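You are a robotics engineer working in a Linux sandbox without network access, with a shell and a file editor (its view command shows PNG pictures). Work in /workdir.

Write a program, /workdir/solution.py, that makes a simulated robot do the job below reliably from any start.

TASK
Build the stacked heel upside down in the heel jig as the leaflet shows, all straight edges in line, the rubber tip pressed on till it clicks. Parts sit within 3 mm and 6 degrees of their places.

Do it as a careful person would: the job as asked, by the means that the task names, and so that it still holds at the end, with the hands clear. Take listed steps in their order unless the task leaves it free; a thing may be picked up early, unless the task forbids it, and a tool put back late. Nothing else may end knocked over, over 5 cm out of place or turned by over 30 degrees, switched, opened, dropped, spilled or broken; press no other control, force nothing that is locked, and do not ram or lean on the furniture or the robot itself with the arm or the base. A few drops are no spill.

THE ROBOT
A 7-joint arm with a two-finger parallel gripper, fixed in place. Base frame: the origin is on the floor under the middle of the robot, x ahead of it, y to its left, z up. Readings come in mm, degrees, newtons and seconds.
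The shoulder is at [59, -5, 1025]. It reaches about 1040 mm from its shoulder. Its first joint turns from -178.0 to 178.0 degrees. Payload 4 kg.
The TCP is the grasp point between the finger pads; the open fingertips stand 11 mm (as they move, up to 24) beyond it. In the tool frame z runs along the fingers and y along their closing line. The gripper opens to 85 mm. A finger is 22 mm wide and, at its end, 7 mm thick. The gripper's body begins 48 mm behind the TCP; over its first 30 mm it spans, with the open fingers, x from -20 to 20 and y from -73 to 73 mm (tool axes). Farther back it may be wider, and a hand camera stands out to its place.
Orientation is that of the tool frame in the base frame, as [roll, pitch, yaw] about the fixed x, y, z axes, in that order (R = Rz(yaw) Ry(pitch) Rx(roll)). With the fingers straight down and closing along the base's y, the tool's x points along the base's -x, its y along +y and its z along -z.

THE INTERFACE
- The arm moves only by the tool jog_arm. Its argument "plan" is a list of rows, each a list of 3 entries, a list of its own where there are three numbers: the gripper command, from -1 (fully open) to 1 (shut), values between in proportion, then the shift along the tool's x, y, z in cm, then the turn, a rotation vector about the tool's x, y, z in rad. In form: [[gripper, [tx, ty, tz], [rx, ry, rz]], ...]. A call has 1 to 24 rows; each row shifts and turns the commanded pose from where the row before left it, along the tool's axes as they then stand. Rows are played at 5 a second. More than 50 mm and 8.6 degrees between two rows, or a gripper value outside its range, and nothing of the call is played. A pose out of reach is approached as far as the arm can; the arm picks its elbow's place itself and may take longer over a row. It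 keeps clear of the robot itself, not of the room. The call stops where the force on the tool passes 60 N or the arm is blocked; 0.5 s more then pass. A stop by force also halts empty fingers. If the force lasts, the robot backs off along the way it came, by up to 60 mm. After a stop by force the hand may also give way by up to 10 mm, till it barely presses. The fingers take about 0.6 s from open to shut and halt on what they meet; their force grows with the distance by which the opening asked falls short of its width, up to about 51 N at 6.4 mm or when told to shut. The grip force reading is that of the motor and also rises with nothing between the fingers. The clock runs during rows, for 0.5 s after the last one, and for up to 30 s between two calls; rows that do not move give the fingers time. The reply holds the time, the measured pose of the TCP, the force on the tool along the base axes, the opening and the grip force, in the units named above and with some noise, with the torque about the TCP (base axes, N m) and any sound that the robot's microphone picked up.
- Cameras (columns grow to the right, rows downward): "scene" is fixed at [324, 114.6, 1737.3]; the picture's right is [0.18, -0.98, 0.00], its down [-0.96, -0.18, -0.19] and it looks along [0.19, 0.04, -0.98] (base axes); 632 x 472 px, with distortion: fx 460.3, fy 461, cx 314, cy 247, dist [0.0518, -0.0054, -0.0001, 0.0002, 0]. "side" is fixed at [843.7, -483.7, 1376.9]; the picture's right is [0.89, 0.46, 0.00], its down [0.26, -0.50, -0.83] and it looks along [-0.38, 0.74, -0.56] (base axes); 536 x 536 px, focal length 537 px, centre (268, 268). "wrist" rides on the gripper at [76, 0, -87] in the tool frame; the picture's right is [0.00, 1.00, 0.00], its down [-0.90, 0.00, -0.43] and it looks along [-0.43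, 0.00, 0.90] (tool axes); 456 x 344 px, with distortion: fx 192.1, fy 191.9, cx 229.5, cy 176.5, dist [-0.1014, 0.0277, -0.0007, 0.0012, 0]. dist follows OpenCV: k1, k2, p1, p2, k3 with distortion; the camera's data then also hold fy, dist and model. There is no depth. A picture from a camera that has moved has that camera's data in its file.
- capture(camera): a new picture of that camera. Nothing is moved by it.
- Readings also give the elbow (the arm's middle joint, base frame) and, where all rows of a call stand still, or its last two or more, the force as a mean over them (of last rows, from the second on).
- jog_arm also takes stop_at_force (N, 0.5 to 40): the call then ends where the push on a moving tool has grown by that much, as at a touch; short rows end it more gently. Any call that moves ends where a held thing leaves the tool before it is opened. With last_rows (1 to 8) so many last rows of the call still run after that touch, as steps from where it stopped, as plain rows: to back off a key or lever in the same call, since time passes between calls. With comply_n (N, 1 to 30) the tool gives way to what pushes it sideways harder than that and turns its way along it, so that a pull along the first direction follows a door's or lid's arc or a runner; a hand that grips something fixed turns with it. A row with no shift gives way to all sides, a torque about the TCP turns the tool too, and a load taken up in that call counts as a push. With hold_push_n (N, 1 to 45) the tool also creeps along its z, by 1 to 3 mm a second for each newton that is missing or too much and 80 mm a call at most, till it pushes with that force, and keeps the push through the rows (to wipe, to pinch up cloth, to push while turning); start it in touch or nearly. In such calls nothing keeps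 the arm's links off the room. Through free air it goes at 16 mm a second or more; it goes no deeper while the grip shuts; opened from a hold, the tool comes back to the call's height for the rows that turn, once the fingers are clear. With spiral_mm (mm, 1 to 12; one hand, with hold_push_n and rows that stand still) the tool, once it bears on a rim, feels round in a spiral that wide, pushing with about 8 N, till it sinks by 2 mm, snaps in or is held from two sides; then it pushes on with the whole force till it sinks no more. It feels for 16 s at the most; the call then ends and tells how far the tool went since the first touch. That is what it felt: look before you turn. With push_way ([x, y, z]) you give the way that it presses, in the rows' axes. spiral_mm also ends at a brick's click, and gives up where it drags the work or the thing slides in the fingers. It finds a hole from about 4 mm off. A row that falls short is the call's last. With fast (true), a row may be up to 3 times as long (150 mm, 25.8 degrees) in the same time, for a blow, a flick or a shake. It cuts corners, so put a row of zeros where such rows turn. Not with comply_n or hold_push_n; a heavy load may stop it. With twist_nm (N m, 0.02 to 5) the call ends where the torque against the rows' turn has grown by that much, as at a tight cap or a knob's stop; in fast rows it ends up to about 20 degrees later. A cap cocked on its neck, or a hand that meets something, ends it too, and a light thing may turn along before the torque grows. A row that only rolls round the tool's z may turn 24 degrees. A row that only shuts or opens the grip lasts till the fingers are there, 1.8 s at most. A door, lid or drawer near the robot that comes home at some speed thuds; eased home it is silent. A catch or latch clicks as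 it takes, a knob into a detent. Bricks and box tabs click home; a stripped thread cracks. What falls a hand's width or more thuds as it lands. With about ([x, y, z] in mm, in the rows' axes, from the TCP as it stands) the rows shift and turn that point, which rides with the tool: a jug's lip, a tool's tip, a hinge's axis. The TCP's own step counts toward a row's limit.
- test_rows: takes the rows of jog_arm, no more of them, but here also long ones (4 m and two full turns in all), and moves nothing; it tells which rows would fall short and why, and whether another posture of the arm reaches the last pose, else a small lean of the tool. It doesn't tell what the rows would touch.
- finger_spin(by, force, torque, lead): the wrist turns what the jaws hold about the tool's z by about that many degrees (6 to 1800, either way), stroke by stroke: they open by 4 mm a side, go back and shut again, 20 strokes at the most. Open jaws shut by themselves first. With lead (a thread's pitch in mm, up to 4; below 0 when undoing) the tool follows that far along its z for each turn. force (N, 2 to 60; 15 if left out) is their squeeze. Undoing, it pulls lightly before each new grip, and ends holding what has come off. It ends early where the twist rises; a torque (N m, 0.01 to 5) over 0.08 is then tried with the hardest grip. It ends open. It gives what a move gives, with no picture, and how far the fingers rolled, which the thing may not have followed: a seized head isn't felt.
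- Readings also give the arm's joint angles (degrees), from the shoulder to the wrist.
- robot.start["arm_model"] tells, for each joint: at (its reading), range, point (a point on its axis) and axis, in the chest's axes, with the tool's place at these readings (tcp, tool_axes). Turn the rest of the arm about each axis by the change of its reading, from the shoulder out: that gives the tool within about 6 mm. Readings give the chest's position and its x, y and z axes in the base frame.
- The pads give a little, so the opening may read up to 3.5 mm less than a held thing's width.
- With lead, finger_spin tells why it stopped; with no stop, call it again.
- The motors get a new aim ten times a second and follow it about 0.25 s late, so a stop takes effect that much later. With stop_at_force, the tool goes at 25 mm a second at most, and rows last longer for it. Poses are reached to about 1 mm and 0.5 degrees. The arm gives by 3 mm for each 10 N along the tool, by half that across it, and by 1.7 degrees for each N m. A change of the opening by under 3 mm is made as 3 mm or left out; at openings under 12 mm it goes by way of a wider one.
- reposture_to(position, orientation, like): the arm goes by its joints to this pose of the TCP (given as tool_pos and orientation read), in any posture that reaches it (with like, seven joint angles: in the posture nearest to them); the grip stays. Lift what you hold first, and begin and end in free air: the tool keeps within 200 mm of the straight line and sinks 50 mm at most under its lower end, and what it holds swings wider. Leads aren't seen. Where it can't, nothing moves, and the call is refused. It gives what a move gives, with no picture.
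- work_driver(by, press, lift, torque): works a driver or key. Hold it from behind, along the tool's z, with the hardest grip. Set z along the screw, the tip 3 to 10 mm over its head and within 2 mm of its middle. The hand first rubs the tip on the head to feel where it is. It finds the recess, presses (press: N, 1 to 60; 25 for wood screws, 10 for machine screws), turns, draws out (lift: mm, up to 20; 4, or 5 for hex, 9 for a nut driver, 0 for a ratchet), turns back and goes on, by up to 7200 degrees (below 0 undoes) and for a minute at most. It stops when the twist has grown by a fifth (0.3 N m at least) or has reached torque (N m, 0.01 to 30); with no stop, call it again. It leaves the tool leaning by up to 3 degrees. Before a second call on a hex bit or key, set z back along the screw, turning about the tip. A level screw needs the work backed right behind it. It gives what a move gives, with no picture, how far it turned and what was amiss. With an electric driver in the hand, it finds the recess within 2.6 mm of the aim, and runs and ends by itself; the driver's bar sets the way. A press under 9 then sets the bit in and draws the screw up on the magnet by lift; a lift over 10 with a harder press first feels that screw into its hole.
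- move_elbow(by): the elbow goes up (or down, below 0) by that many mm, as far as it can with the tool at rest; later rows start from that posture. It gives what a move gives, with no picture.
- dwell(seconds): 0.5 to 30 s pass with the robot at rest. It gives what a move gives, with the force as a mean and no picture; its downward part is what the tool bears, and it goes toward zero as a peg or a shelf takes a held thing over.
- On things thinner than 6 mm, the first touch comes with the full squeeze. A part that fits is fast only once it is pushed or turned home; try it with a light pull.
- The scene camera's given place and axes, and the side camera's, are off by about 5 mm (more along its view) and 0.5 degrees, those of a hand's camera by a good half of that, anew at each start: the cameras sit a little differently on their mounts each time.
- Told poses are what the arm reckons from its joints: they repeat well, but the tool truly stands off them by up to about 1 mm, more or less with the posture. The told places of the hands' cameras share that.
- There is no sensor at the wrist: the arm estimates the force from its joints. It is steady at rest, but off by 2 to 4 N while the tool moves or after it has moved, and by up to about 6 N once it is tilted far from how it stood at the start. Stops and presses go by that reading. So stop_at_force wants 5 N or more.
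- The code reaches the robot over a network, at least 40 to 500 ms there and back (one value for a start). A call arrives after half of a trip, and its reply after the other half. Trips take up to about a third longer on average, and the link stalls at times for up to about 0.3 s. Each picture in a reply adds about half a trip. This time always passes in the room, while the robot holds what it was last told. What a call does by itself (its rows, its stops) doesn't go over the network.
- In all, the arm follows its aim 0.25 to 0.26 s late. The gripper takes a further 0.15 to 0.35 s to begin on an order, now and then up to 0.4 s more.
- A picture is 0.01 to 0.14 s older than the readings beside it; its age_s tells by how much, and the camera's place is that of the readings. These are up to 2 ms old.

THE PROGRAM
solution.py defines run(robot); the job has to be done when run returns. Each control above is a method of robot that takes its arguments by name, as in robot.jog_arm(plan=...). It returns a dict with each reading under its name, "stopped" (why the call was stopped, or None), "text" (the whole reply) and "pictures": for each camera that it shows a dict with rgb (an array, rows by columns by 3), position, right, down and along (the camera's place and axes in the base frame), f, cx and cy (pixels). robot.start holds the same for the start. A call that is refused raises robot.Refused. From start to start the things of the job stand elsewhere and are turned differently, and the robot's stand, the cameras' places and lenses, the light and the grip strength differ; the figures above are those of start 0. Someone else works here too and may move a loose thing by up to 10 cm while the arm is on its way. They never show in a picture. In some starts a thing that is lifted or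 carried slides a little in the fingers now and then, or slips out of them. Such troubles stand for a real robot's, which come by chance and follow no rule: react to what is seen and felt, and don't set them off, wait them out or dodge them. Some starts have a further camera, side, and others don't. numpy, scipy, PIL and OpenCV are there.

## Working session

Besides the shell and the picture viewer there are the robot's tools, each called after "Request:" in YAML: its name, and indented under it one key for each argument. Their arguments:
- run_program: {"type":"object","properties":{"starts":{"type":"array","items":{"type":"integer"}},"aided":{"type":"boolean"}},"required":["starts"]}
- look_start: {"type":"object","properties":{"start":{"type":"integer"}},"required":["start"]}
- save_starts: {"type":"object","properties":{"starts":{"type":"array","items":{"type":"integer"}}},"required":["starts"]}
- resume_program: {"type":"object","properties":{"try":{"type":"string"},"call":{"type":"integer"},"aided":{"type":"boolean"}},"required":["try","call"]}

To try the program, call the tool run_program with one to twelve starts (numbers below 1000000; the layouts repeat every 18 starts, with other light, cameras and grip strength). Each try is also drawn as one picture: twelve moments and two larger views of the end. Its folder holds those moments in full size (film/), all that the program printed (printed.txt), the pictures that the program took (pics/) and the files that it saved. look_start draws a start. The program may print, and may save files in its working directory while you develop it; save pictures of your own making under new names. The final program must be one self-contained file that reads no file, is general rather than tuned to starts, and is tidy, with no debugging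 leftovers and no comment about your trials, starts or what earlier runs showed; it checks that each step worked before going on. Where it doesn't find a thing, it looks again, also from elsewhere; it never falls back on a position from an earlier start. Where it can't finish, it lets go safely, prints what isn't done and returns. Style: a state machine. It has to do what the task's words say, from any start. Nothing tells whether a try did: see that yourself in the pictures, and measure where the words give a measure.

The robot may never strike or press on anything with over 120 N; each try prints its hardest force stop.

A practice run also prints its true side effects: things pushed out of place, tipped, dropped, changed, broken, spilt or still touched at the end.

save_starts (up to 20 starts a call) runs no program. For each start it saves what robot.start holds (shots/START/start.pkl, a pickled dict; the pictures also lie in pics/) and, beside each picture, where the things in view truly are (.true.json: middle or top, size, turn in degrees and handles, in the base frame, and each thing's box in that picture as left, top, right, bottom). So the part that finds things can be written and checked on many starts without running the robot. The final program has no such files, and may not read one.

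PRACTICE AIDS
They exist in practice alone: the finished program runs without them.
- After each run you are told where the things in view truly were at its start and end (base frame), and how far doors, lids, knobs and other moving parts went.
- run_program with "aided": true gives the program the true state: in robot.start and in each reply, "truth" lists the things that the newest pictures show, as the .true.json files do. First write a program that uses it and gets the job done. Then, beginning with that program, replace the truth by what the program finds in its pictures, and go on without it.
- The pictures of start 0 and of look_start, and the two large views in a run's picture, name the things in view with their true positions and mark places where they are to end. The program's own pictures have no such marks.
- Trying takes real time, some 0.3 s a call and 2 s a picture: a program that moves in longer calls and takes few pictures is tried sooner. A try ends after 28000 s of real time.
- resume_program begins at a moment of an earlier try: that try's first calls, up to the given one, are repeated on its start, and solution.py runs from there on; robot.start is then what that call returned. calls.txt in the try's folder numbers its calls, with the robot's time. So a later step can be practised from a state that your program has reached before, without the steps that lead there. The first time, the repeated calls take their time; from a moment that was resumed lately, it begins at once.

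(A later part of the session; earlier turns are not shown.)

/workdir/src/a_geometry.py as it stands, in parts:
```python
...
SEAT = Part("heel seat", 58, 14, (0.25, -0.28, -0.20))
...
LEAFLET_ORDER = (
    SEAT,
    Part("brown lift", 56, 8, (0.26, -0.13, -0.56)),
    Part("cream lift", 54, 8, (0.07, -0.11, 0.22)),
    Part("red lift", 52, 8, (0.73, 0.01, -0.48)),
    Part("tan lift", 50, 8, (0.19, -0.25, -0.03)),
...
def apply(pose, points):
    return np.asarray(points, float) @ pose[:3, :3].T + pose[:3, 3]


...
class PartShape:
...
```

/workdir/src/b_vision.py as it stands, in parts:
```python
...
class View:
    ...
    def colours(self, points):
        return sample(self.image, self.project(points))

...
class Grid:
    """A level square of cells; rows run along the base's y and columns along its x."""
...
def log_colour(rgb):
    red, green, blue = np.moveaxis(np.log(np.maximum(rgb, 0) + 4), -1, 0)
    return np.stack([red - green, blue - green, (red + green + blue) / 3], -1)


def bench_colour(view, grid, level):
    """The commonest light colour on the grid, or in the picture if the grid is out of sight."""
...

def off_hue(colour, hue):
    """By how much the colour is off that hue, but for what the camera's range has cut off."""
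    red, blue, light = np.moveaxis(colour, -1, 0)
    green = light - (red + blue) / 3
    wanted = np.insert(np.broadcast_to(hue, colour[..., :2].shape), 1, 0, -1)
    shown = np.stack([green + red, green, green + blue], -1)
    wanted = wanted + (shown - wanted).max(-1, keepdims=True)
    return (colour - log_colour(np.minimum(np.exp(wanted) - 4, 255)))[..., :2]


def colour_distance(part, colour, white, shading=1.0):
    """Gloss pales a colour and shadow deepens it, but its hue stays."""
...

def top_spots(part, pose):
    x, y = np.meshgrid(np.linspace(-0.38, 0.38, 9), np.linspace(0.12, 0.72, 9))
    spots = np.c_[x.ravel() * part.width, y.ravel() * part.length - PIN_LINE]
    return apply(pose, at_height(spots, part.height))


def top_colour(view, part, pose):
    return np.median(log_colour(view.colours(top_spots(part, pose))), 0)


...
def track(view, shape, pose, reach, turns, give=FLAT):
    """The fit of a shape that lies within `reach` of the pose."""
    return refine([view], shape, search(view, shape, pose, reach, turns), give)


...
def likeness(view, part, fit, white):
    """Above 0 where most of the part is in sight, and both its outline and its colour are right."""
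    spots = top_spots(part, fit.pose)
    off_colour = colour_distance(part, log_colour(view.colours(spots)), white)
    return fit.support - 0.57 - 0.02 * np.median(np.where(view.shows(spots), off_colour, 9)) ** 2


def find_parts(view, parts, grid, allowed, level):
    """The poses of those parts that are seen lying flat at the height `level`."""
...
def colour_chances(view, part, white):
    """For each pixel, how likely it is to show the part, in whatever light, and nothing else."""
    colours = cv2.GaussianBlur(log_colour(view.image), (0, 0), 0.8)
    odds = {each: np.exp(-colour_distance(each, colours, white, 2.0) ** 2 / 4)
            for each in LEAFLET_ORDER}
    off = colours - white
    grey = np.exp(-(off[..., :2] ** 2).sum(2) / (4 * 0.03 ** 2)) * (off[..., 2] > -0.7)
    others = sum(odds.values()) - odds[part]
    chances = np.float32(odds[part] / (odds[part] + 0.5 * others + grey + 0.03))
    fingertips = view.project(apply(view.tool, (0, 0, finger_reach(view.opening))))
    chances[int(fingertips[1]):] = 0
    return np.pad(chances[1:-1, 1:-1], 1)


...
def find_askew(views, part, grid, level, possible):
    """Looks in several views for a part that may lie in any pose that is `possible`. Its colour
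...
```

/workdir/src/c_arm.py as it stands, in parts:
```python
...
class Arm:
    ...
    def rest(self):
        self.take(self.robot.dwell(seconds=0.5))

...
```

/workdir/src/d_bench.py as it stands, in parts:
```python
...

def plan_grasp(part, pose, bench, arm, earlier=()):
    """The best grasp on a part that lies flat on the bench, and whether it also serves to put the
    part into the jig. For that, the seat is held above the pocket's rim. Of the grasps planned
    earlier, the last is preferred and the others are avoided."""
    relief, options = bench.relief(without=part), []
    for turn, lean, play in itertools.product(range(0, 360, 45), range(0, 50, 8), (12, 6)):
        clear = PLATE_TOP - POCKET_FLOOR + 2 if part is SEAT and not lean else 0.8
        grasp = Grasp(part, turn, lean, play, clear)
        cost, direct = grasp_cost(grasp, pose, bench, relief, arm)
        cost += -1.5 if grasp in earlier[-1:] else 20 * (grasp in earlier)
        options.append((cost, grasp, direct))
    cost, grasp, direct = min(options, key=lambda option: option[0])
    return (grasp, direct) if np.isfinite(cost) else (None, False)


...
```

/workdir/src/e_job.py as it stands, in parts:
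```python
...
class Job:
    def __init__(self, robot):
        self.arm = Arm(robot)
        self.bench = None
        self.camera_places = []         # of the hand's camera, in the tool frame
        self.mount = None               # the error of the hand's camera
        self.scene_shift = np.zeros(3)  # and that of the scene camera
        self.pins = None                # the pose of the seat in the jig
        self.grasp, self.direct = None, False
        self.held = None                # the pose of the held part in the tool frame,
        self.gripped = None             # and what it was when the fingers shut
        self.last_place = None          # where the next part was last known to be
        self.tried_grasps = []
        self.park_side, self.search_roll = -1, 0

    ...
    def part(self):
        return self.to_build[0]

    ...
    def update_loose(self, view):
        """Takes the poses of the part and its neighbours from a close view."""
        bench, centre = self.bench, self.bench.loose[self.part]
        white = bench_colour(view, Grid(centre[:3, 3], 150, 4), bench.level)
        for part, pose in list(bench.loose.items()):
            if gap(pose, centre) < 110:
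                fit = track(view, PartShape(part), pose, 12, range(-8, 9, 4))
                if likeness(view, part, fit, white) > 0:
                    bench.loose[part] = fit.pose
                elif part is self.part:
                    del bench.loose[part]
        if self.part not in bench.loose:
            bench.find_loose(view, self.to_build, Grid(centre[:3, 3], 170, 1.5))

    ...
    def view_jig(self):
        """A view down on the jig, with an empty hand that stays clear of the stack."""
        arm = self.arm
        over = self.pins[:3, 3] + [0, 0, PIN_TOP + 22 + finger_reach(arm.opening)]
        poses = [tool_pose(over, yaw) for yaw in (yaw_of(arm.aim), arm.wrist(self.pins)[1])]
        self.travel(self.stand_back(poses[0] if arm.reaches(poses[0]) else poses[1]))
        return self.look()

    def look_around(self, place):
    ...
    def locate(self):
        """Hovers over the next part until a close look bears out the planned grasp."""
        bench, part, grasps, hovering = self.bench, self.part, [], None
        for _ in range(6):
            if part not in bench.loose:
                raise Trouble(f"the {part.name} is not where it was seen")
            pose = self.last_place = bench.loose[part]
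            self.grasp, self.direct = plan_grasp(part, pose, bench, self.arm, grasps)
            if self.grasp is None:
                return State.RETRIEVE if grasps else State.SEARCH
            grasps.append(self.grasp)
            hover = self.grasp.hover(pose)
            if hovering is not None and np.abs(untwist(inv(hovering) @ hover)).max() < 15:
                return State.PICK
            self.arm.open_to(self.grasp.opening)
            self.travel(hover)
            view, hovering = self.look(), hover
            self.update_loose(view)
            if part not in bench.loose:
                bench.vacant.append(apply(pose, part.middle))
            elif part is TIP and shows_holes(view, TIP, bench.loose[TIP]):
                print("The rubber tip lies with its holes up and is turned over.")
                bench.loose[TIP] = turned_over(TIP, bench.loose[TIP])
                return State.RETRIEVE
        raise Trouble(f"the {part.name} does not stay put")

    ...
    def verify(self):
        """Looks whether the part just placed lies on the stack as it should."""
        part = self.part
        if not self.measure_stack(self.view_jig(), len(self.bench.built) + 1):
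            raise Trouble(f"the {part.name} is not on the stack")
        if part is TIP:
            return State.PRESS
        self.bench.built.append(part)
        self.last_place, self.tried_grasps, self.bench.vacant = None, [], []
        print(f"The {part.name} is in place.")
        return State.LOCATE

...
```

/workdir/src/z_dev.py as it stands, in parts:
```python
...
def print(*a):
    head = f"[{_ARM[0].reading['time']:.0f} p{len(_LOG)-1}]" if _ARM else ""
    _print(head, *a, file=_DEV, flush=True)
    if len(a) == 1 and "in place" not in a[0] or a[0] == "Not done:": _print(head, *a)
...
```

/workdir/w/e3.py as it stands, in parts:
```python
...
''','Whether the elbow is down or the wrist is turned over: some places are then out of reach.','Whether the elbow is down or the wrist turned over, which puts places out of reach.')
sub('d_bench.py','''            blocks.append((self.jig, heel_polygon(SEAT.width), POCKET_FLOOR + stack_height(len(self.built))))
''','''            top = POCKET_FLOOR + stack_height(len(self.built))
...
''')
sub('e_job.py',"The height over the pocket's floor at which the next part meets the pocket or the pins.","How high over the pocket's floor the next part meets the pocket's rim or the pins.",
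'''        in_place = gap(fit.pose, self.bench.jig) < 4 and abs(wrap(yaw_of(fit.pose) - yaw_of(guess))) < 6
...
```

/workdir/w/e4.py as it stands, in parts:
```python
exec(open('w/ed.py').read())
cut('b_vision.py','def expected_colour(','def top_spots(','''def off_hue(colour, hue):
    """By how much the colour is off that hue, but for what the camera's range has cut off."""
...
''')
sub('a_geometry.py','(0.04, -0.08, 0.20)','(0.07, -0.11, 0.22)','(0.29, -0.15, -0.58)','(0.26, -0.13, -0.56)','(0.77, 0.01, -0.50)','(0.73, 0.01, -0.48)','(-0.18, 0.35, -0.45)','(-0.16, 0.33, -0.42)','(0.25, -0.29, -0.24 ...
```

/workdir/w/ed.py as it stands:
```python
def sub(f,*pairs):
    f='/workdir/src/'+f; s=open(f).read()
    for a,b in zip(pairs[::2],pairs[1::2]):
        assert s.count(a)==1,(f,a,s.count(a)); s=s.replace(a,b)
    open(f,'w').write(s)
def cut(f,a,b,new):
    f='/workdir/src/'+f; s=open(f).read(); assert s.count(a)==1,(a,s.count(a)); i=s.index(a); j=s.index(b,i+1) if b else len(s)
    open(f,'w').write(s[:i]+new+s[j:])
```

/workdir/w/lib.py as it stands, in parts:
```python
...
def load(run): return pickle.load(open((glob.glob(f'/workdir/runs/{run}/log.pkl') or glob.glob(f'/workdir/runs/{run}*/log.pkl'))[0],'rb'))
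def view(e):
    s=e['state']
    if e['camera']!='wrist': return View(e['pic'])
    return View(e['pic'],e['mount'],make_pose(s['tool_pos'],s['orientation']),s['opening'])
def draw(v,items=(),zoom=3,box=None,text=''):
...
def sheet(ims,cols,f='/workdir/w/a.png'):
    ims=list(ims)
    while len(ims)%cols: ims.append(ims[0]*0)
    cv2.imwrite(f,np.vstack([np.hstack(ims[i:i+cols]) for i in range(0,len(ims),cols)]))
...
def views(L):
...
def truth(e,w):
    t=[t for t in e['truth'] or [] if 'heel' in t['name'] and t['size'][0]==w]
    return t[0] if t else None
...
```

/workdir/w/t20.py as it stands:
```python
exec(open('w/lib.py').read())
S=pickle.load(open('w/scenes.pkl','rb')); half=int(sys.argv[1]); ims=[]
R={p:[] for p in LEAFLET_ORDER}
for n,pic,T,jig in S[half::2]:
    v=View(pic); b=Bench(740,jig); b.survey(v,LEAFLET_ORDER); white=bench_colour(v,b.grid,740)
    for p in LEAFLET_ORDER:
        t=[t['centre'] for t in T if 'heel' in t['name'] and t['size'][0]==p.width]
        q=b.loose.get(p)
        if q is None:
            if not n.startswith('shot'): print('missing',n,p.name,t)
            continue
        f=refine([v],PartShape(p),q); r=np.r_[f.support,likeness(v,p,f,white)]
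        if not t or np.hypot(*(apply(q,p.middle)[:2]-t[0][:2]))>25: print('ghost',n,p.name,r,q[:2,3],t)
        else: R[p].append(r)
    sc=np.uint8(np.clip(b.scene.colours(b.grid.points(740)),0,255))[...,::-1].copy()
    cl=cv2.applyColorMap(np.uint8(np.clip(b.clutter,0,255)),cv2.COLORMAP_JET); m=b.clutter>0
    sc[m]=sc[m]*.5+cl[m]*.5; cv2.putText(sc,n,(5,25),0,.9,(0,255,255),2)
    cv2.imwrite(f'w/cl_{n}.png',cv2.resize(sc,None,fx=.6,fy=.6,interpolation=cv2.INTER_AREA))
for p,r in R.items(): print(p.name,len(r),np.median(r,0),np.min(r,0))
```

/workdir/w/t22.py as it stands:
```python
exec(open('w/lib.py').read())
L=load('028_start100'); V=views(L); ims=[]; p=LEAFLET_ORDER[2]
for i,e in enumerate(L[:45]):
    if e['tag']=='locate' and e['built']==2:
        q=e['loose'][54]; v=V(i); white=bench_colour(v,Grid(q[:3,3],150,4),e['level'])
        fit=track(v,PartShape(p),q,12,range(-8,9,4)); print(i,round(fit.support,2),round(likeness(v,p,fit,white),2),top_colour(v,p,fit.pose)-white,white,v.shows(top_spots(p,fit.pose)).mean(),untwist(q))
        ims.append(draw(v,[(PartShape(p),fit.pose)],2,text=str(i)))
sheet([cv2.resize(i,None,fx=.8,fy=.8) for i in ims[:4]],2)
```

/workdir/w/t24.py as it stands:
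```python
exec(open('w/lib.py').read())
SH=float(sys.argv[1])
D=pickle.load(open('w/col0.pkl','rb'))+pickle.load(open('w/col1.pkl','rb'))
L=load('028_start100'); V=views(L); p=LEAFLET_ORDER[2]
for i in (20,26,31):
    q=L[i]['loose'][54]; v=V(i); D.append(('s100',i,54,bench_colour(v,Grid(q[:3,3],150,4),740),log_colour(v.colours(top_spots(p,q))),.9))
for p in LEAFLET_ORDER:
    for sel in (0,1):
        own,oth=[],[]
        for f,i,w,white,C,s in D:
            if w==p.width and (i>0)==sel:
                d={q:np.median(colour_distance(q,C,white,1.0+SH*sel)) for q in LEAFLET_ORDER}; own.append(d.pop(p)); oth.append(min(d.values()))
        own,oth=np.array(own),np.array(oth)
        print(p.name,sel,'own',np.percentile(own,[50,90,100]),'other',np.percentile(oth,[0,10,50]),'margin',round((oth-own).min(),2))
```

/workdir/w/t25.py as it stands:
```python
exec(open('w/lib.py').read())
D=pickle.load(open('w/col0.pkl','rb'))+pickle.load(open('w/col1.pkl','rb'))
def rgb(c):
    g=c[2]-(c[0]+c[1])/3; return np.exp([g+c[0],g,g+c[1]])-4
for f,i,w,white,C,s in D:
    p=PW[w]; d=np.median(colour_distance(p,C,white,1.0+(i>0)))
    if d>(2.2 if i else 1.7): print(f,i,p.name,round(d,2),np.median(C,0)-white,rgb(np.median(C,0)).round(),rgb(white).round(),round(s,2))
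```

```bash
cd /workdir && cat > w/e5.py <<'EOF'
exec(open('w/ed.py').read())
sub('a_geometry.py','(0.26, -0.13, -0.56)','(0.27, -0.155, -0.56)')
sub('b_vision.py','''    off_colour = colour_distance(part, log_colour(view.colours(spots)), white)
''','''    shading = 1.0 if view.tool is None else 2.0     # the hand casts a shadow on what it looks at
    off_colour = colour_distance(part, log_colour(view.colours(spots)), white, shading)
''','''    off = colours - white
    grey = np.exp(-(off[..., :2] ** 2).sum(2) / (4 * 0.03 ** 2)) * (off[..., 2] > -0.7)
''','''    grey = np.exp(-(off_hue(colours, white[:2]) ** 2).sum(2) / (4 * 0.03 ** 2))
    grey *= colours[..., 2] > white[2] - 0.7
''')
sub('d_bench.py','''def plan_grasp(part, pose, bench, arm, earlier=()):
''','''def plan_grasp(part, pose, bench, arm, earlier=(), failed_turns=()):
''','''    earlier, the last is preferred and the others are avoided."""
''','''    earlier, the last is preferred and the others are avoided, as is a side that keeps failing."""
''','''        options.append((cost, grasp, direct))
''','''        cost += 6 * max(0, failed_turns.count(turn) - 1)
        options.append((cost, grasp, direct))
''')
sub('e_job.py','''        self.tried_grasps = []
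''','''        self.tried_grasps, self.failed_turns = [], []
''','''                if likeness(view, part, fit, white) > 0:
''','''                if likeness(view, part, fit, white) > 0 or (part is self.part and fit.support > 0.85):
''','plan_grasp(part, pose, bench, self.arm, grasps)','plan_grasp(part, pose, bench, self.arm, grasps,\n                                                 self.failed_turns)',
'''        self.last_place, self.tried_grasps, self.bench.vacant = None, [], []
''','''        self.last_place = self.grasp = None
        self.tried_grasps, self.failed_turns, self.bench.vacant = [], [], []
''','''        arm = self.arm
        arm.rest()
        if self.held is not None and arm.held_width is None:
''','''        arm = self.arm
        arm.rest()
        if self.grasp is not None:
            self.failed_turns.append(self.grasp.turn)
        if self.held is not None and arm.held_width is None:
''','''                if likeness(view, part, fit, white) > 0 or (part is self.part and fit.support > 0.85):
''','''                beyond_doubt = part is self.part and fit.support > 0.85
                if beyond_doubt or likeness(view, part, fit, white) > 0:
''')
EOF
python w/e5.py; python w/t24.py 1; cat w/t8.py; python w/t22.py
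```

```text
heel seat 0 own [0.99 1.58 2.5 ] other [0.87 1.09 1.27] margin -0.59
heel seat 1 own [1.41 1.79 2.04] other [1.38 1.5  2.02] margin -0.53
brown lift 0 own [1.28 1.78 2.  ] other [3.8  3.94 4.19] margin 2.04
brown lift 1 own [1.36 1.97 2.33] other [3.52 3.71 4.18] margin 1.25
cream lift 0 own [0.78 1.47 3.38] other [1.38 2.06 3.29] margin 0.58
cream lift 1 own [0.8  1.4  1.58] other [2.04 2.18 2.34] margin 1.01
red lift 0 own [1.02 1.72 1.94] other [ 8.27  8.8  10.34] margin 6.47
red lift 1 own [1.26 1.7  1.99] other [ 9.14 10.07 14.37] margin 7.62
tan lift 0 own [0.74 1.14 2.71] other [1.36 1.54 1.78] margin -1.18
tan lift 1 own [0.92 1.22 1.58] other [0.92 1.05 1.5 ] margin -0.07
blue lift 0 own [0.89 1.41 1.46] other [7.86 8.8  9.48] margin 6.49
blue lift 1 own [1.26 1.87 2.36] other [ 7.88  9.79 11.4 ] margin 6.03
rubber tip 0 own [0.49 0.7  1.11] other [4.96 5.04 5.19] margin 3.97
rubber tip 1 own [0.68 1.16 1.79] other [3.67 3.85 3.96] margin 2.42
exec(open('w/lib.py').read())
for run in sys.argv[1:]:
    L=load(run); dev=open(glob.glob(f'runs/{run}/dev.txt')[0]).read().split('\n'); print(run)
    last=None
    for l in dev:
        if any(k in l for k in ('DROP','rescue','short')): print('  ',l[:150].replace("Grasp(part=Part(name=","").split(', width')[0], l.split('), turn')[-1] if 'rescue' in l else '')
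        if ' search ' in l:
            i=int(l.split(' p')[1].split(']')[0]); e=L[i]; t=truth(e,LEAFLET_ORDER[e['built']].width)
            key=t and (t['centre'],t['yaw'],t['tilt'])
            if key!=last and t: print('  ',l[:120],'| true',key, t.get('foot_top_z'))
            last=key or last
20 0.93 0.32 [ 0.12 -0.16 -0.44] [ 0.06 -0.09  5.37] 1.0 [589.71 425.5  739.64   0.     0.   -37.52]
26 0.9 0.28 [ 0.11 -0.16 -0.45] [ 0.06 -0.09  5.35] 1.0 [589.73 425.63 739.64   0.     0.   -37.42]
31 0.92 0.32 [ 0.11 -0.16 -0.41] [ 0.06 -0.08  5.38] 1.0 [589.95 425.45 739.64   0.     0.   -37.59]
36 0.92 0.31 [ 0.12 -0.16 -0.45] [ 0.06 -0.09  5.35] 1.0 [590.02 425.32 739.64   0.     0.   -37.47]
41 0.91 0.3 [ 0.11 -0.16 -0.39] [ 0.06 -0.09  5.37] 1.0 [590.02 425.39 739.64   0.     0.   -37.56]
```

```bash
cd /workdir && (python w/t20.py 0 > w/o0.txt & python w/t20.py 1 > w/o1.txt; wait); cat w/o0.txt w/o1.txt
```

```text
ghost 018_start12 cream lift [0.89 0.2 ] [292.27 334.51] [[466.0, 405.0, 744.0]]
ghost 018_start12 tan lift [0.92 0.22] [472.81 408.12] [[288.0, 333.0, 744.0]]
ghost 027_start70 cream lift [0.84 0.23] [351.01 239.83] [[473.0, 402.0, 744.0]]
ghost 027_start70 tan lift [0.96 0.35] [469.31 407.94] [[353.0, 243.0, 744.0]]
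heel seat 33 [0.86 0.26] [0.69 0.1 ]
brown lift 35 [0.93 0.33] [0.82 0.19]
cream lift 33 [0.89 0.3 ] [0.72 0.11]
red lift 35 [0.96 0.35] [0.69 0.09]
tan lift 33 [0.82 0.25] [0.63 0.05]
blue lift 35 [0.93 0.34] [0.73 0.15]
rubber tip 35 [0.96 0.39] [0.96 0.38]
ghost 027_start63 heel seat [0.9  0.32] [126.71 437.55] [[155.0, 442.0, 769.0]]
heel seat 34 [0.86 0.26] [0.74 0.13]
brown lift 35 [0.93 0.33] [0.65 0.03]
cream lift 34 [0.88 0.3 ] [0.73 0.14]
red lift 34 [0.94 0.35] [0.82 0.24]
tan lift 35 [0.88 0.3 ] [0.7  0.12]
blue lift 35 [0.94 0.35] [0.78 0.17]
rubber tip 34 [0.96 0.39] [0.95 0.37]
```

```bash
cd /workdir && cat > w/e6.py <<'EOF'
exec(open('w/ed.py').read())
cut('b_vision.py','def off_hue(','def top_spots(','''def unclipped(colour, hue):
    """The colour with its over-exposed channels raised as far as that hue would have them."""
    def channels(two):
        return np.insert(two, 1, 0, -1) - two.sum(-1, keepdims=True) / 3

    shown, wanted = channels(colour[..., :2]) + colour[..., 2:], channels(hue)
    wanted = wanted + (shown - wanted).max(-1, keepdims=True)
    cut_off = np.interp(shown, np.log([246, 256]), (0, 1))
    return log_colour(np.exp(shown + cut_off * (wanted - shown)) - 4)


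def colour_distance(part, colour, white, shading=1.0):
    """Gloss pales a colour and shadow deepens it, but its hue stays."""
    strength = np.hypot(*part.colour[:2])
    way = np.array(part.colour[:2]) / strength
    depth = 1 - 0.5 * np.clip(colour[..., 2] - white[2] - part.colour[2], -0.6, 0.3)
    hue = white[:2] + np.multiply.outer(depth, part.colour[:2])
    colour = unclipped(colour, hue)
    off, light = colour[..., :2] - hue, colour[..., 2] - white[2] - part.colour[2]
    return np.linalg.norm([off @ way / (0.03 + 0.13 * strength), off @ [-way[1], way[0]] / 0.035,
                           light / np.where(light > 0, 0.12, 0.28 * shading)], axis=0)


''')
sub('b_vision.py','''    grey = np.exp(-(off_hue(colours, white[:2]) ** 2).sum(2) / (4 * 0.03 ** 2))
    grey *= colours[..., 2] > white[2] - 0.7
''','''    off = unclipped(colours, white[:2]) - white
    grey = np.exp(-(off[..., :2] ** 2).sum(2) / (4 * 0.03 ** 2)) * (off[..., 2] > -0.7)
''')
sub('a_geometry.py','(0.07, -0.11, 0.22)','(0.07, -0.11, 0.25)')
EOF
python w/e6.py; python w/t24.py 1; python w/t25.py;  (python w/t20.py 0 > w/o0.txt & python w/t20.py 1 > w/o1.txt; wait); cat w/o0.txt w/o1.txt
```

```text
heel seat 0 own [0.99 1.58 2.  ] other [0.89 1.09 1.27] margin -0.16
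heel seat 1 own [1.41 1.79 2.04] other [1.38 1.5  2.02] margin -0.53
brown lift 0 own [1.28 1.78 2.  ] other [3.8  3.94 4.19] margin 2.04
brown lift 1 own [1.36 1.97 2.33] other [3.52 3.71 4.18] margin 1.25
cream lift 0 own [0.74 1.91 3.47] other [3.16 3.3  3.6 ] margin 1.12
cream lift 1 own [0.84 1.44 3.07] other [2.13 2.18 2.35] margin 1.0
red lift 0 own [1.02 1.72 1.94] other [ 8.27  8.8  10.34] margin 6.4
red lift 1 own [1.26 1.7  1.99] other [ 9.14 10.07 14.37] margin 7.62
tan lift 0 own [0.74 1.1  2.81] other [1.36 1.56 1.8 ] margin -1.25
tan lift 1 own [0.92 1.22 1.74] other [0.92 1.05 1.5 ] margin -0.07
blue lift 0 own [0.89 1.41 1.46] other [8.75 8.93 9.56] margin 7.37
blue lift 1 own [1.26 1.87 2.36] other [ 8.69  9.79 11.29] margin 6.83
rubber tip 0 own [0.49 0.7  1.11] other [4.96 5.04 5.19] margin 3.97
rubber tip 1 own [0.68 1.16 1.79] other [3.7  3.88 4.  ] margin 2.46
runs/018_start12 0 cream lift 1.94 [ 0.01 -0.05  0.24] [234. 236. 218.] [180. 183. 177.] 0.84
runs/021_start13 0 brown lift 1.7 [ 0.23 -0.09 -0.46] [75. 54. 41.] [100.  93.  78.] 0.85
runs/021_start13 31 brown lift 2.33 [ 0.39 -0.29 -1.22] [60. 37. 24.] [146. 141. 125.] 0.96
runs/021_start16 0 brown lift 1.71 [ 0.21 -0.08 -0.45] [143. 110.  95.] [191. 182. 172.] 0.93
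runs/021_start16 0 cream lift 1.79 [ 0.02 -0.07  0.25] [254. 238. 210.] [191. 182. 172.] 0.92
runs/021_start16 0 red lift 1.76 [ 0.54  0.02 -0.32] [196. 108. 104.] [191. 182. 172.] 0.97
runs/021_start16 48 blue lift 2.36 [-0.28  0.45 -0.58] [ 64.  85. 130.] [167. 166. 159.] 0.93
runs/027_start62 0 brown lift 1.86 [ 0.21 -0.08 -0.4 ] [153. 119. 102.] [195. 187. 177.] 0.94
runs/027_start64 0 brown lift 2.0 [ 0.21 -0.08 -0.39] [123. 101.  87.] [154. 158. 147.] 0.95
runs/027_start66 0 brown lift 1.72 [ 0.22 -0.09 -0.42] [145. 115.  95.] [185. 183. 168.] 0.96
runs/027_start66 0 red lift 1.94 [ 0.53  0.01 -0.29] [197. 113. 104.] [185. 183. 168.] 0.97
runs/027_start68 0 brown lift 1.83 [ 0.21 -0.08 -0.42] [159. 127. 111.] [205. 204. 194.] 0.94
runs/027_start68 0 red lift 1.88 [ 0.54  0.02 -0.3 ] [216. 123. 119.] [205. 204. 194.] 0.97
runs/027_start70 0 cream lift 3.47 [ 0.02 -0.01 -0.18] [191. 182. 162.] [227. 219. 197.] 0.81
runs/027_start70 0 tan lift 2.81 [ 0.09 -0.18 -0.01] [253. 223. 167.] [227. 219. 197.] 0.79
runs/028_start108 0 cream lift 2.68 [-0.03  0.02  0.17] [248. 252. 235.] [215. 211. 192.] 0.97
runs/028_start108 0 red lift 1.86 [ 0.52  0.01 -0.32] [219. 126. 116.] [215. 211. 192.] 0.97
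runs/028_start110 0 heel seat 1.81 [ 0.2  -0.21 -0.13] [244. 199. 149.] [227. 227. 210.] 0.92
runs/028_start110 0 brown lift 1.8 [ 0.19 -0.08 -0.42] [173. 142. 121.] [227. 227. 210.] 0.97
runs/028_start110 9 cream lift 3.07 [ 0.01 -0.01  0.19] [245. 254. 242.] [200. 209. 200.] 0.93
runs/021_start17 0 cream lift 2.52 [-0.   -0.01  0.21] [254. 245. 223.] [205. 197. 181.] 0.96
runs/028_start111 0 heel seat 2.0 [ 0.18 -0.19 -0.07] [246. 205. 155.] [219. 220. 203.] 0.75
ghost 027_start70 cream lift [0.84 0.23] [351.01 239.83] [[473.0, 402.0, 744.0]]
ghost 027_start70 tan lift [0.96 0.14] [469.31 407.94] [[353.0, 243.0, 744.0]]
heel seat 33 [0.86 0.26] [0.69 0.1 ]
brown lift 35 [0.93 0.33] [0.82 0.19]
cream lift 34 [0.89 0.3 ] [0.72 0.1 ]
red lift 35 [0.96 0.35] [0.69 0.09]
tan lift 34 [0.82 0.25] [0.63 0.05]
blue lift 35 [0.93 0.34] [0.73 0.15]
rubber tip 35 [0.96 0.39] [0.96 0.38]
missing 016_start3 cream lift [[215.0, 354.0, 744.0]]
ghost 027_start63 heel seat [0.9  0.32] [126.71 437.55] [[155.0, 442.0, 769.0]]
heel seat 34 [0.86 0.26] [0.74 0.13]
brown lift 35 [0.93 0.33] [0.65 0.03]
cream lift 33 [0.88 0.3 ] [0.73 0.14]
red lift 34 [0.94 0.35] [0.82 0.24]
tan lift 35 [0.88 0.3 ] [0.7  0.12]
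blue lift 35 [0.94 0.35] [0.78 0.17]
rubber tip 34 [0.96 0.39] [0.95 0.37]
```

```bash
cd /workdir && cat > w/e7.py <<'EOF'
exec(open('w/ed.py').read())
cut('b_vision.py','def unclipped(','def top_spots(','''def colour_distance(part, colour, white, shading=1.0):
    """Gloss and over-exposure pale a colour and shadow deepens it, but its hue stays."""
    strength = np.hypot(*part.colour[:2])
    way = np.array(part.colour[:2]) / strength
    light = colour[..., 2] - white[2] - part.colour[2]
    depth = 1 - 0.5 * np.clip(light, -0.6, 0.3)
    off = colour[..., :2] - white[:2] - np.multiply.outer(depth, part.colour[:2])
    return np.linalg.norm([off @ way / (0.04 + 0.12 * strength), off @ [-way[1], way[0]] / 0.035,
                           light / np.where(light > 0, 0.12, 0.28 * shading)], axis=0)


''')
sub('b_vision.py','''    off = unclipped(colours, white[:2]) - white
''','''    off = colours - white
''')
sub('a_geometry.py','(0.07, -0.11, 0.25)','(0.05, -0.085, 0.20)')
EOF
python w/e7.py; python w/t24.py 1; (python w/t20.py 0 > w/o0.txt & python w/t20.py 1 > w/o1.txt; wait); cat w/o0.txt w/o1.txt
cat > w/t26.py <<'EOF'
exec(open('w/lib.py').read())
R={}
for f in sorted(glob.glob('runs/02[78]_start*')):
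    L=load(f.split('/')[1]); V=views(L); seen=set()
    for i,e in enumerate(L[:-1]):
        if e['tag']!='locate' or L[i+1]['tag']!='pick' or e['built'] in seen: continue
        seen.add(e['built']); p=LEAFLET_ORDER[e['built']]; q=L[i+1]['loose'][p.width]
        v=V(i); white=bench_colour(v,Grid(q[:3,3],150,4),e['level'])
        for o in LEAFLET_ORDER:
            if abs(o.width-p.width)>8 or (o is not p and colour_distance(o,top_colour(v,p,q),white,2)>5 and abs(o.width-p.width)>2): continue
            fit=track(v,PartShape(o),q,3,(0,)); R.setdefault((p.name,o.name),[]).append((fit.support,likeness(v,o,fit,white)))
for k,r in sorted(R.items()): print(k,len(r),'min',np.min(r,0),'max',np.max(r,0))
EOF
python w/t26.py; grep -h "shut " runs/02[78]*/dev.txt | awk '{d=$4-$5; k=$5; n[k]++; if(!(k in lo)||d<lo[k])lo[k]=d; if(!(k in hi)||d>hi[k])hi[k]=d} END{for(k in n)print k,n[k],lo[k],hi[k]}' | sort -n
```

```text
heel seat 0 own [0.97 1.47 1.66] other [0.85 1.09 1.26] margin -0.39
heel seat 1 own [1.38 1.76 2.03] other [1.35 1.46 1.91] margin -0.54
brown lift 0 own [1.26 1.72 1.97] other [3.68 3.84 4.1 ] margin 1.96
brown lift 1 own [1.32 1.89 2.28] other [3.51 3.7  4.1 ] margin 1.28
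cream lift 0 own [0.9  2.37 3.22] other [3.01 3.19 3.47] margin 1.52
cream lift 1 own [1.27 2.52 2.61] other [1.97 2.   2.16] margin -0.11
red lift 0 own [1.01 1.7  1.92] other [ 8.2   8.74 10.22] margin 6.36
red lift 1 own [1.26 1.69 1.99] other [ 9.07  9.97 14.16] margin 7.57
tan lift 0 own [0.71 0.95 1.81] other [1.35 1.56 1.79] margin 0.14
tan lift 1 own [0.89 1.19 2.56] other [0.9  1.03 1.49] margin -0.07
blue lift 0 own [0.87 1.38 1.44] other [7.99 8.19 8.94] margin 6.64
blue lift 1 own [1.18 1.82 2.27] other [ 7.83  8.87 10.53] margin 6.01
rubber tip 0 own [0.47 0.64 1.  ] other [4.57 4.64 4.79] margin 3.69
rubber tip 1 own [0.65 1.1  1.61] other [2.99 3.09 3.32] margin 2.14
heel seat 33 [0.86 0.26] [0.69 0.1 ]
brown lift 35 [0.93 0.33] [0.82 0.2 ]
cream lift 35 [0.89 0.29] [0.72 0.09]
red lift 35 [0.96 0.35] [0.69 0.1 ]
tan lift 35 [0.82 0.25] [0.63 0.05]
blue lift 35 [0.93 0.35] [0.73 0.15]
rubber tip 35 [0.96 0.39] [0.96 0.38]
ghost 027_start63 heel seat [0.9  0.32] [126.71 437.55] [[155.0, 442.0, 769.0]]
heel seat 34 [0.86 0.26] [0.74 0.14]
brown lift 35 [0.93 0.33] [0.65 0.03]
cream lift 34 [0.88 0.29] [0.73 0.15]
red lift 34 [0.94 0.35] [0.82 0.24]
tan lift 35 [0.88 0.3 ] [0.7  0.12]
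blue lift 35 [0.94 0.35] [0.78 0.17]
rubber tip 34 [0.96 0.39] [0.95 0.37]
('blue lift', 'blue lift') 22 min [0.82 0.24] max [0.96 0.38]
('blue lift', 'rubber tip') 22 min [ 0.53 -3.59] max [ 0.82 -1.57]
('blue lift', 'tan lift') 22 min [ 0.57 -2.86] max [ 0.89 -1.32]
('brown lift', 'brown lift') 24 min [0.86 0.25] max [0.97 0.37]
('brown lift', 'cream lift') 24 min [ 0.6  -1.48] max [ 0.79 -0.29]
('brown lift', 'heel seat') 24 min [ 0.36 -0.52] max [ 0.61 -0.29]
('brown lift', 'tan lift') 24 min [ 0.35 -0.66] max [ 0.56 -0.43]
('cream lift', 'brown lift') 22 min [ 0.49 -0.57] max [ 0.74 -0.22]
('cream lift', 'cream lift') 22 min [0.83 0.24] max [0.96 0.36]
('cream lift', 'heel seat') 22 min [ 0.37 -0.39] max [ 0.57 -0.13]
('cream lift', 'red lift') 22 min [ 0.57 -1.01] max [ 0.85 -0.67]
('cream lift', 'tan lift') 22 min [ 0.43 -0.22] max [ 0.59 -0.07]
('heel seat', 'brown lift') 24 min [ 0.41 -0.94] max [ 0.57 -0.32]
('heel seat', 'cream lift') 1 min [ 0.44 -0.57] max [ 0.44 -0.57]
('heel seat', 'heel seat') 24 min [0.72 0.12] max [0.89 0.31]
('heel seat', 'tan lift') 24 min [ 0.4  -0.25] max [ 0.64 -0.  ]
('red lift', 'cream lift') 22 min [  0.58 -12.66] max [ 0.8  -4.47]
('red lift', 'red lift') 22 min [0.88 0.27] max [0.97 0.37]
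('red lift', 'tan lift') 22 min [ 0.42 -9.62] max [ 0.69 -3.76]
('rubber tip', 'blue lift') 22 min [ 0.47 -1.05] max [ 0.72 -0.66]
('rubber tip', 'cream lift') 22 min [ 0.43 -0.41] max [ 0.63 -0.19]
('rubber tip', 'rubber tip') 22 min [0.9 0.3] max [0.96 0.39]
('tan lift', 'blue lift') 22 min [ 0.6  -1.97] max [ 0.89 -1.07]
('tan lift', 'brown lift') 14 min [ 0.41 -0.74] max [ 0.66 -0.35]
('tan lift', 'cream lift') 4 min [ 0.55 -0.42] max [ 0.58 -0.36]
('tan lift', 'heel seat') 22 min [ 0.31 -0.3 ] max [ 0.52 -0.11]
('tan lift', 'red lift') 22 min [ 0.53 -2.44] max [ 0.75 -1.3 ]
('tan lift', 'tan lift') 22 min [0.85 0.26] max [0.97 0.38]
46.0 26 -2.4 -1.9
48.0 24 -1.9 0.1
50.0 23 -0.1 0.2
52.0 24 -0.2 0.2
54.0 26 -0.1 0.1
56.0 25 -0.1 0.2
58.0 26 0 0.1
60.0 6 -0.1 0.1
67.0 2 -0.3 0
69.1 1 0 0
```

```bash
cd /workdir && cat > w/e8.py <<'EOF'
exec(open('w/ed.py').read())
sub('e_job.py','''                beyond_doubt = part is self.part and fit.support > 0.85
                if beyond_doubt or likeness(view, part, fit, white) > 0:
''','''                if likeness(view, part, fit, white) > 0:
''')
EOF
python w/e8.py; cat > w/t27.py <<'EOF'
exec(open('w/lib.py').read())
runs=sorted(glob.glob('runs/026_start*')+glob.glob('runs/027_start*'))+['runs/028_start100']
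for f in runs[int(sys.argv[1])::2]:
    run=f.split('/')[1]; L=load(run); V=views(L); n=0
    for l in open(f+'/dev.txt'):
        if ' search ' not in l: continue
        i=int(l.split(' p')[1].split(']')[0]); e=L[i]; p=LEAFLET_ORDER[e['built']]
        place=np.array(l.split('search [')[1].split(']')[0].split(),float); old=float(l.split('] ')[2].split()[0])
        t=truth(e,p.width) if e['truth'] else dict(centre=[592,428,744],tilt=0)
        if t is None or np.hypot(*(np.array(t['centre'][:2])-place[:2]))>110: continue
        n+=1
        if n>14: break
        vs=[V(k) for k in (i-2,i-1,i) if L[k]['tag']=='look_around']
        fit=find_askew(vs,p,Grid(place,120,2),e['level'],lambda a,b:True)
        err=None if fit.pose is None else round(np.linalg.norm(apply(fit.pose,p.core if p is not SEAT else p.middle+[0,0,29])-t['centre']),1)
        print(run,i,p.name,'old',old,'new',round(fit.support,2),'err',err,'tilt',t['tilt'], '<<<' if old>.65 and fit.support<=.65 else '')
EOF
(python w/t27.py 0 > w/o0.txt & python w/t27.py 1 > w/o1.txt; wait); cat w/o0.txt w/o1.txt
```

```text
026_start1 17 heel seat old 0.82 new 0.87 err 43.8 tilt 7 
026_start1 21 heel seat old 0.73 new 0.8 err 45.2 tilt 0 
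026_start1 33 brown lift old 0.93 new 0.93 err 0.8 tilt 0 
026_start1 43 brown lift old 0.94 new 0.94 err 0.8 tilt 19 
026_start1 47 brown lift old 0.96 new 0.96 err 0.6 tilt 0 
026_start1 60 cream lift old 0.91 new 0.91 err 0.6 tilt 180 
026_start1 98 cream lift old 0.42 new 0.51 err 36.9 tilt 180 
026_start1 104 cream lift old 0.0 new 0.63 err 223.9 tilt 180 
026_start1 120 cream lift old 0.94 new 0.51 err 37.7 tilt 180 <<<
026_start1 124 cream lift old 0.95 new 0.95 err 0.8 tilt 180 
026_start1 140 red lift old 0.94 new 0.94 err 0.9 tilt 0 
026_start1 153 tan lift old 0.94 new 0.94 err 0.6 tilt 33 
026_start1 157 tan lift old 0.91 new 0.91 err 2.1 tilt 0 
026_start1 171 blue lift old 0.92 new 0.92 err 0.7 tilt 180 
026_start6 14 heel seat old 0.89 new 0.89 err 1.0 tilt 108 
026_start6 18 heel seat old 0.74 new 0.83 err 46.5 tilt 0 
026_start6 43 heel seat old 0.71 new 0.79 err 44.8 tilt 0 
026_start6 47 heel seat old 0.77 new 0.86 err 46.2 tilt 0 
026_start6 55 heel seat old 0.84 new 0.86 err 45.1 tilt 5 
026_start6 59 heel seat old 0.76 new 0.89 err 45.2 tilt 0 
026_start6 66 heel seat old 0.71 new 0.81 err 45.7 tilt 0 
026_start6 81 brown lift old 0.91 new 0.91 err 1.0 tilt 0 
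026_start6 88 brown lift old 0.9 new 0.9 err 0.5 tilt 67 
026_start6 92 brown lift old 0.85 new 0.85 err 0.5 tilt 13 
026_start6 96 brown lift old 0.93 new 0.93 err 1.5 tilt 0 
026_start6 109 cream lift old 0.91 new 0.91 err 0.8 tilt 180 
026_start6 113 cream lift old 0.98 new 0.98 err 1.2 tilt 180 
026_start6 126 red lift old 0.94 new 0.94 err 0.5 tilt 18 
026_start8 14 heel seat old 0.82 new 0.86 err 44.4 tilt 0 
026_start8 18 heel seat old 0.71 new 0.83 err 44.1 tilt 0 
026_start8 31 brown lift old 0.93 new 0.93 err 0.6 tilt 180 
026_start8 44 cream lift old 0.94 new 0.94 err 0.3 tilt 0 
026_start8 61 red lift old 0.96 new 0.96 err 0.4 tilt 0 
026_start8 91 blue lift old 0.93 new 0.93 err 0.4 tilt 25 
026_start8 95 blue lift old 0.9 new 0.9 err 0.5 tilt 0 
026_start8 109 rubber tip old 0.97 new 0.97 err 0.6 tilt 26 
026_start8 113 rubber tip old 0.99 new 0.99 err 0.5 tilt 0 
027_start60 50 rubber tip old 0.99 new 0.99 err 1.4 tilt 0 
027_start62 20 brown lift old 0.92 new 0.92 err 1.1 tilt 0 
027_start64 14 heel seat old 0.81 new 0.85 err 45.1 tilt 0 
028_start100 25 cream lift old 0.93 new 0.0 err None tilt 0 <<<
028_start100 30 cream lift old 0.93 new 0.57 err 28.8 tilt 0 <<<
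028_start100 35 cream lift old 0.93 new 0.4 err 22.8 tilt 0 <<<
028_start100 40 cream lift old 0.93 new 0.0 err None tilt 0 <<<
028_start100 45 cream lift old 0.94 new 0.94 err 0.9 tilt 0 
028_start100 50 cream lift old 0.93 new 0.5 err 32.7 tilt 0 <<<
028_start100 55 cream lift old 0.94 new 0.0 err None tilt 0 <<<
028_start100 61 cream lift old 0.84 new 0.46 err 33.1 tilt 0 <<<
028_start100 66 cream lift old 0.95 new 0.0 err None tilt 0 <<<
028_start100 71 cream lift old 0.0 new 0.49 err 40.0 tilt 0 
028_start100 74 cream lift old 0.4 new 0.0 err None tilt 0 
028_start100 95 cream lift old 0.92 new 0.54 err 47.7 tilt 0 <<<
028_start100 100 cream lift old 0.94 new 0.0 err None tilt 0 <<<
028_start100 106 cream lift old 0.93 new 0.93 err 0.8 tilt 0 
026_start11 14 heel seat old 0.78 new 0.84 err 45.4 tilt 0 
026_start11 18 heel seat old 0.75 new 0.8 err 44.9 tilt 0 
026_start11 31 brown lift old 0.87 new 0.87 err 0.8 tilt 65 
026_start11 35 brown lift old 0.91 new 0.91 err 0.7 tilt 0 
026_start11 48 cream lift old 0.98 new 0.98 err 0.7 tilt 0 
026_start11 64 red lift old 0.97 new 0.97 err 0.9 tilt 157 
026_start11 68 red lift old 0.98 new 0.98 err 1.0 tilt 180 
026_start11 81 tan lift old 0.85 new 0.84 err 2.0 tilt 0 
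026_start11 94 blue lift old 0.92 new 0.92 err 0.6 tilt 19 
026_start11 98 blue lift old 0.96 new 0.96 err 1.1 tilt 0 
026_start11 111 rubber tip old 0.86 new 0.86 err 1.2 tilt 11 
026_start11 115 rubber tip old 0.99 new 0.99 err 0.6 tilt 0 
026_start7 14 heel seat old 0.74 new 0.81 err 44.5 tilt 9 
026_start7 18 heel seat old 0.68 new 0.82 err 44.6 tilt 0 
026_start7 31 brown lift old 0.95 new 0.95 err 1.1 tilt 180 
026_start7 37 brown lift old 0.95 new 0.95 err 0.9 tilt 180 
026_start7 50 cream lift old 0.97 new 0.97 err 0.6 tilt 180 
026_start7 63 red lift old 0.96 new 0.96 err 0.8 tilt 0 
026_start7 77 tan lift old 0.89 new 0.89 err 1.1 tilt 0 
026_start7 90 blue lift old 0.95 new 0.95 err 1.1 tilt 158 
026_start7 94 blue lift old 0.92 new 0.92 err 1.3 tilt 180 
026_start7 113 rubber tip old 0.81 new 0.81 err 0.3 tilt 12 
026_start7 117 rubber tip old 0.99 new 0.99 err 1.2 tilt 0 
026_start7 124 rubber tip old 0.99 new 0.99 err 1.3 tilt 0 
026_start9 14 heel seat old 0.84 new 0.9 err 44.9 tilt 0 
026_start9 18 heel seat old 0.75 new 0.85 err 44.6 tilt 0 
026_start9 31 brown lift old 0.92 new 0.92 err 1.2 tilt 11 
026_start9 35 brown lift old 0.92 new 0.92 err 1.2 tilt 0 
026_start9 51 cream lift old 0.87 new 0.87 err 0.6 tilt 59 
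026_start9 55 cream lift old 0.93 new 0.93 err 1.3 tilt 0 
026_start9 71 red lift old 0.91 new 0.91 err 1.2 tilt 19 
026_start9 75 red lift old 0.97 new 0.97 err 0.9 tilt 0 
026_start9 88 tan lift old 0.87 new 0.87 err 1.6 tilt 169 
026_start9 92 tan lift old 0.88 new 0.89 err 1.0 tilt 180 
026_start9 105 blue lift old 0.95 new 0.95 err 0.6 tilt 0 
026_start9 118 rubber tip old 0.86 new 0.86 err 1.2 tilt 155 
026_start9 122 rubber tip old 0.99 new 0.99 err 1.2 tilt 180 
026_start9 127 rubber tip old 0.99 new 0.99 err 0.7 tilt 0 
027_start65 56 rubber tip old 0.95 new 0.95 err 1.5 tilt 0 
```

```bash
cd /workdir && cat > w/t28.py <<'EOF'
exec(open('w/lib.py').read())
p=LEAFLET_ORDER[2]; ims=[]
for run,i,place in (('028_start100',25,(590,425,740)),('026_start1',120,None)):
    L=load(run); V=views(L)
    if place is None: place=truth(L[i],54)['centre']
    a=[];b=[]
    for k in (i-2,i-1,i):
        v=V(k); white=bench_colour(v,Grid(place,120,2),740); a.append(draw(v,zoom=1)); b.append(np.uint8(np.dstack([colour_chances(v,p,white)]*3)*255))
        print(white, find_parts(v,[p],Grid(place,120,1.5),1,L[i]['level']).keys())
    ims+=a+b
sheet(ims,3)
EOF
python w/t28.py
```

```text
[ 0.06 -0.08  5.4 ] dict_keys([Part(name='cream lift', width=54, height=8, colour=(0.05, -0.085, 0.2))])
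[ 0.07 -0.08  5.23] dict_keys([Part(name='cream lift', width=54, height=8, colour=(0.05, -0.085, 0.2))])
[ 0.   -0.07  5.53] dict_keys([Part(name='cream lift', width=54, height=8, colour=(0.05, -0.085, 0.2))])
[ 0.04 -0.11  5.26] dict_keys([])
[ 0.04 -0.11  5.23] dict_keys([])
[ 0.04 -0.11  5.24] dict_keys([])
```

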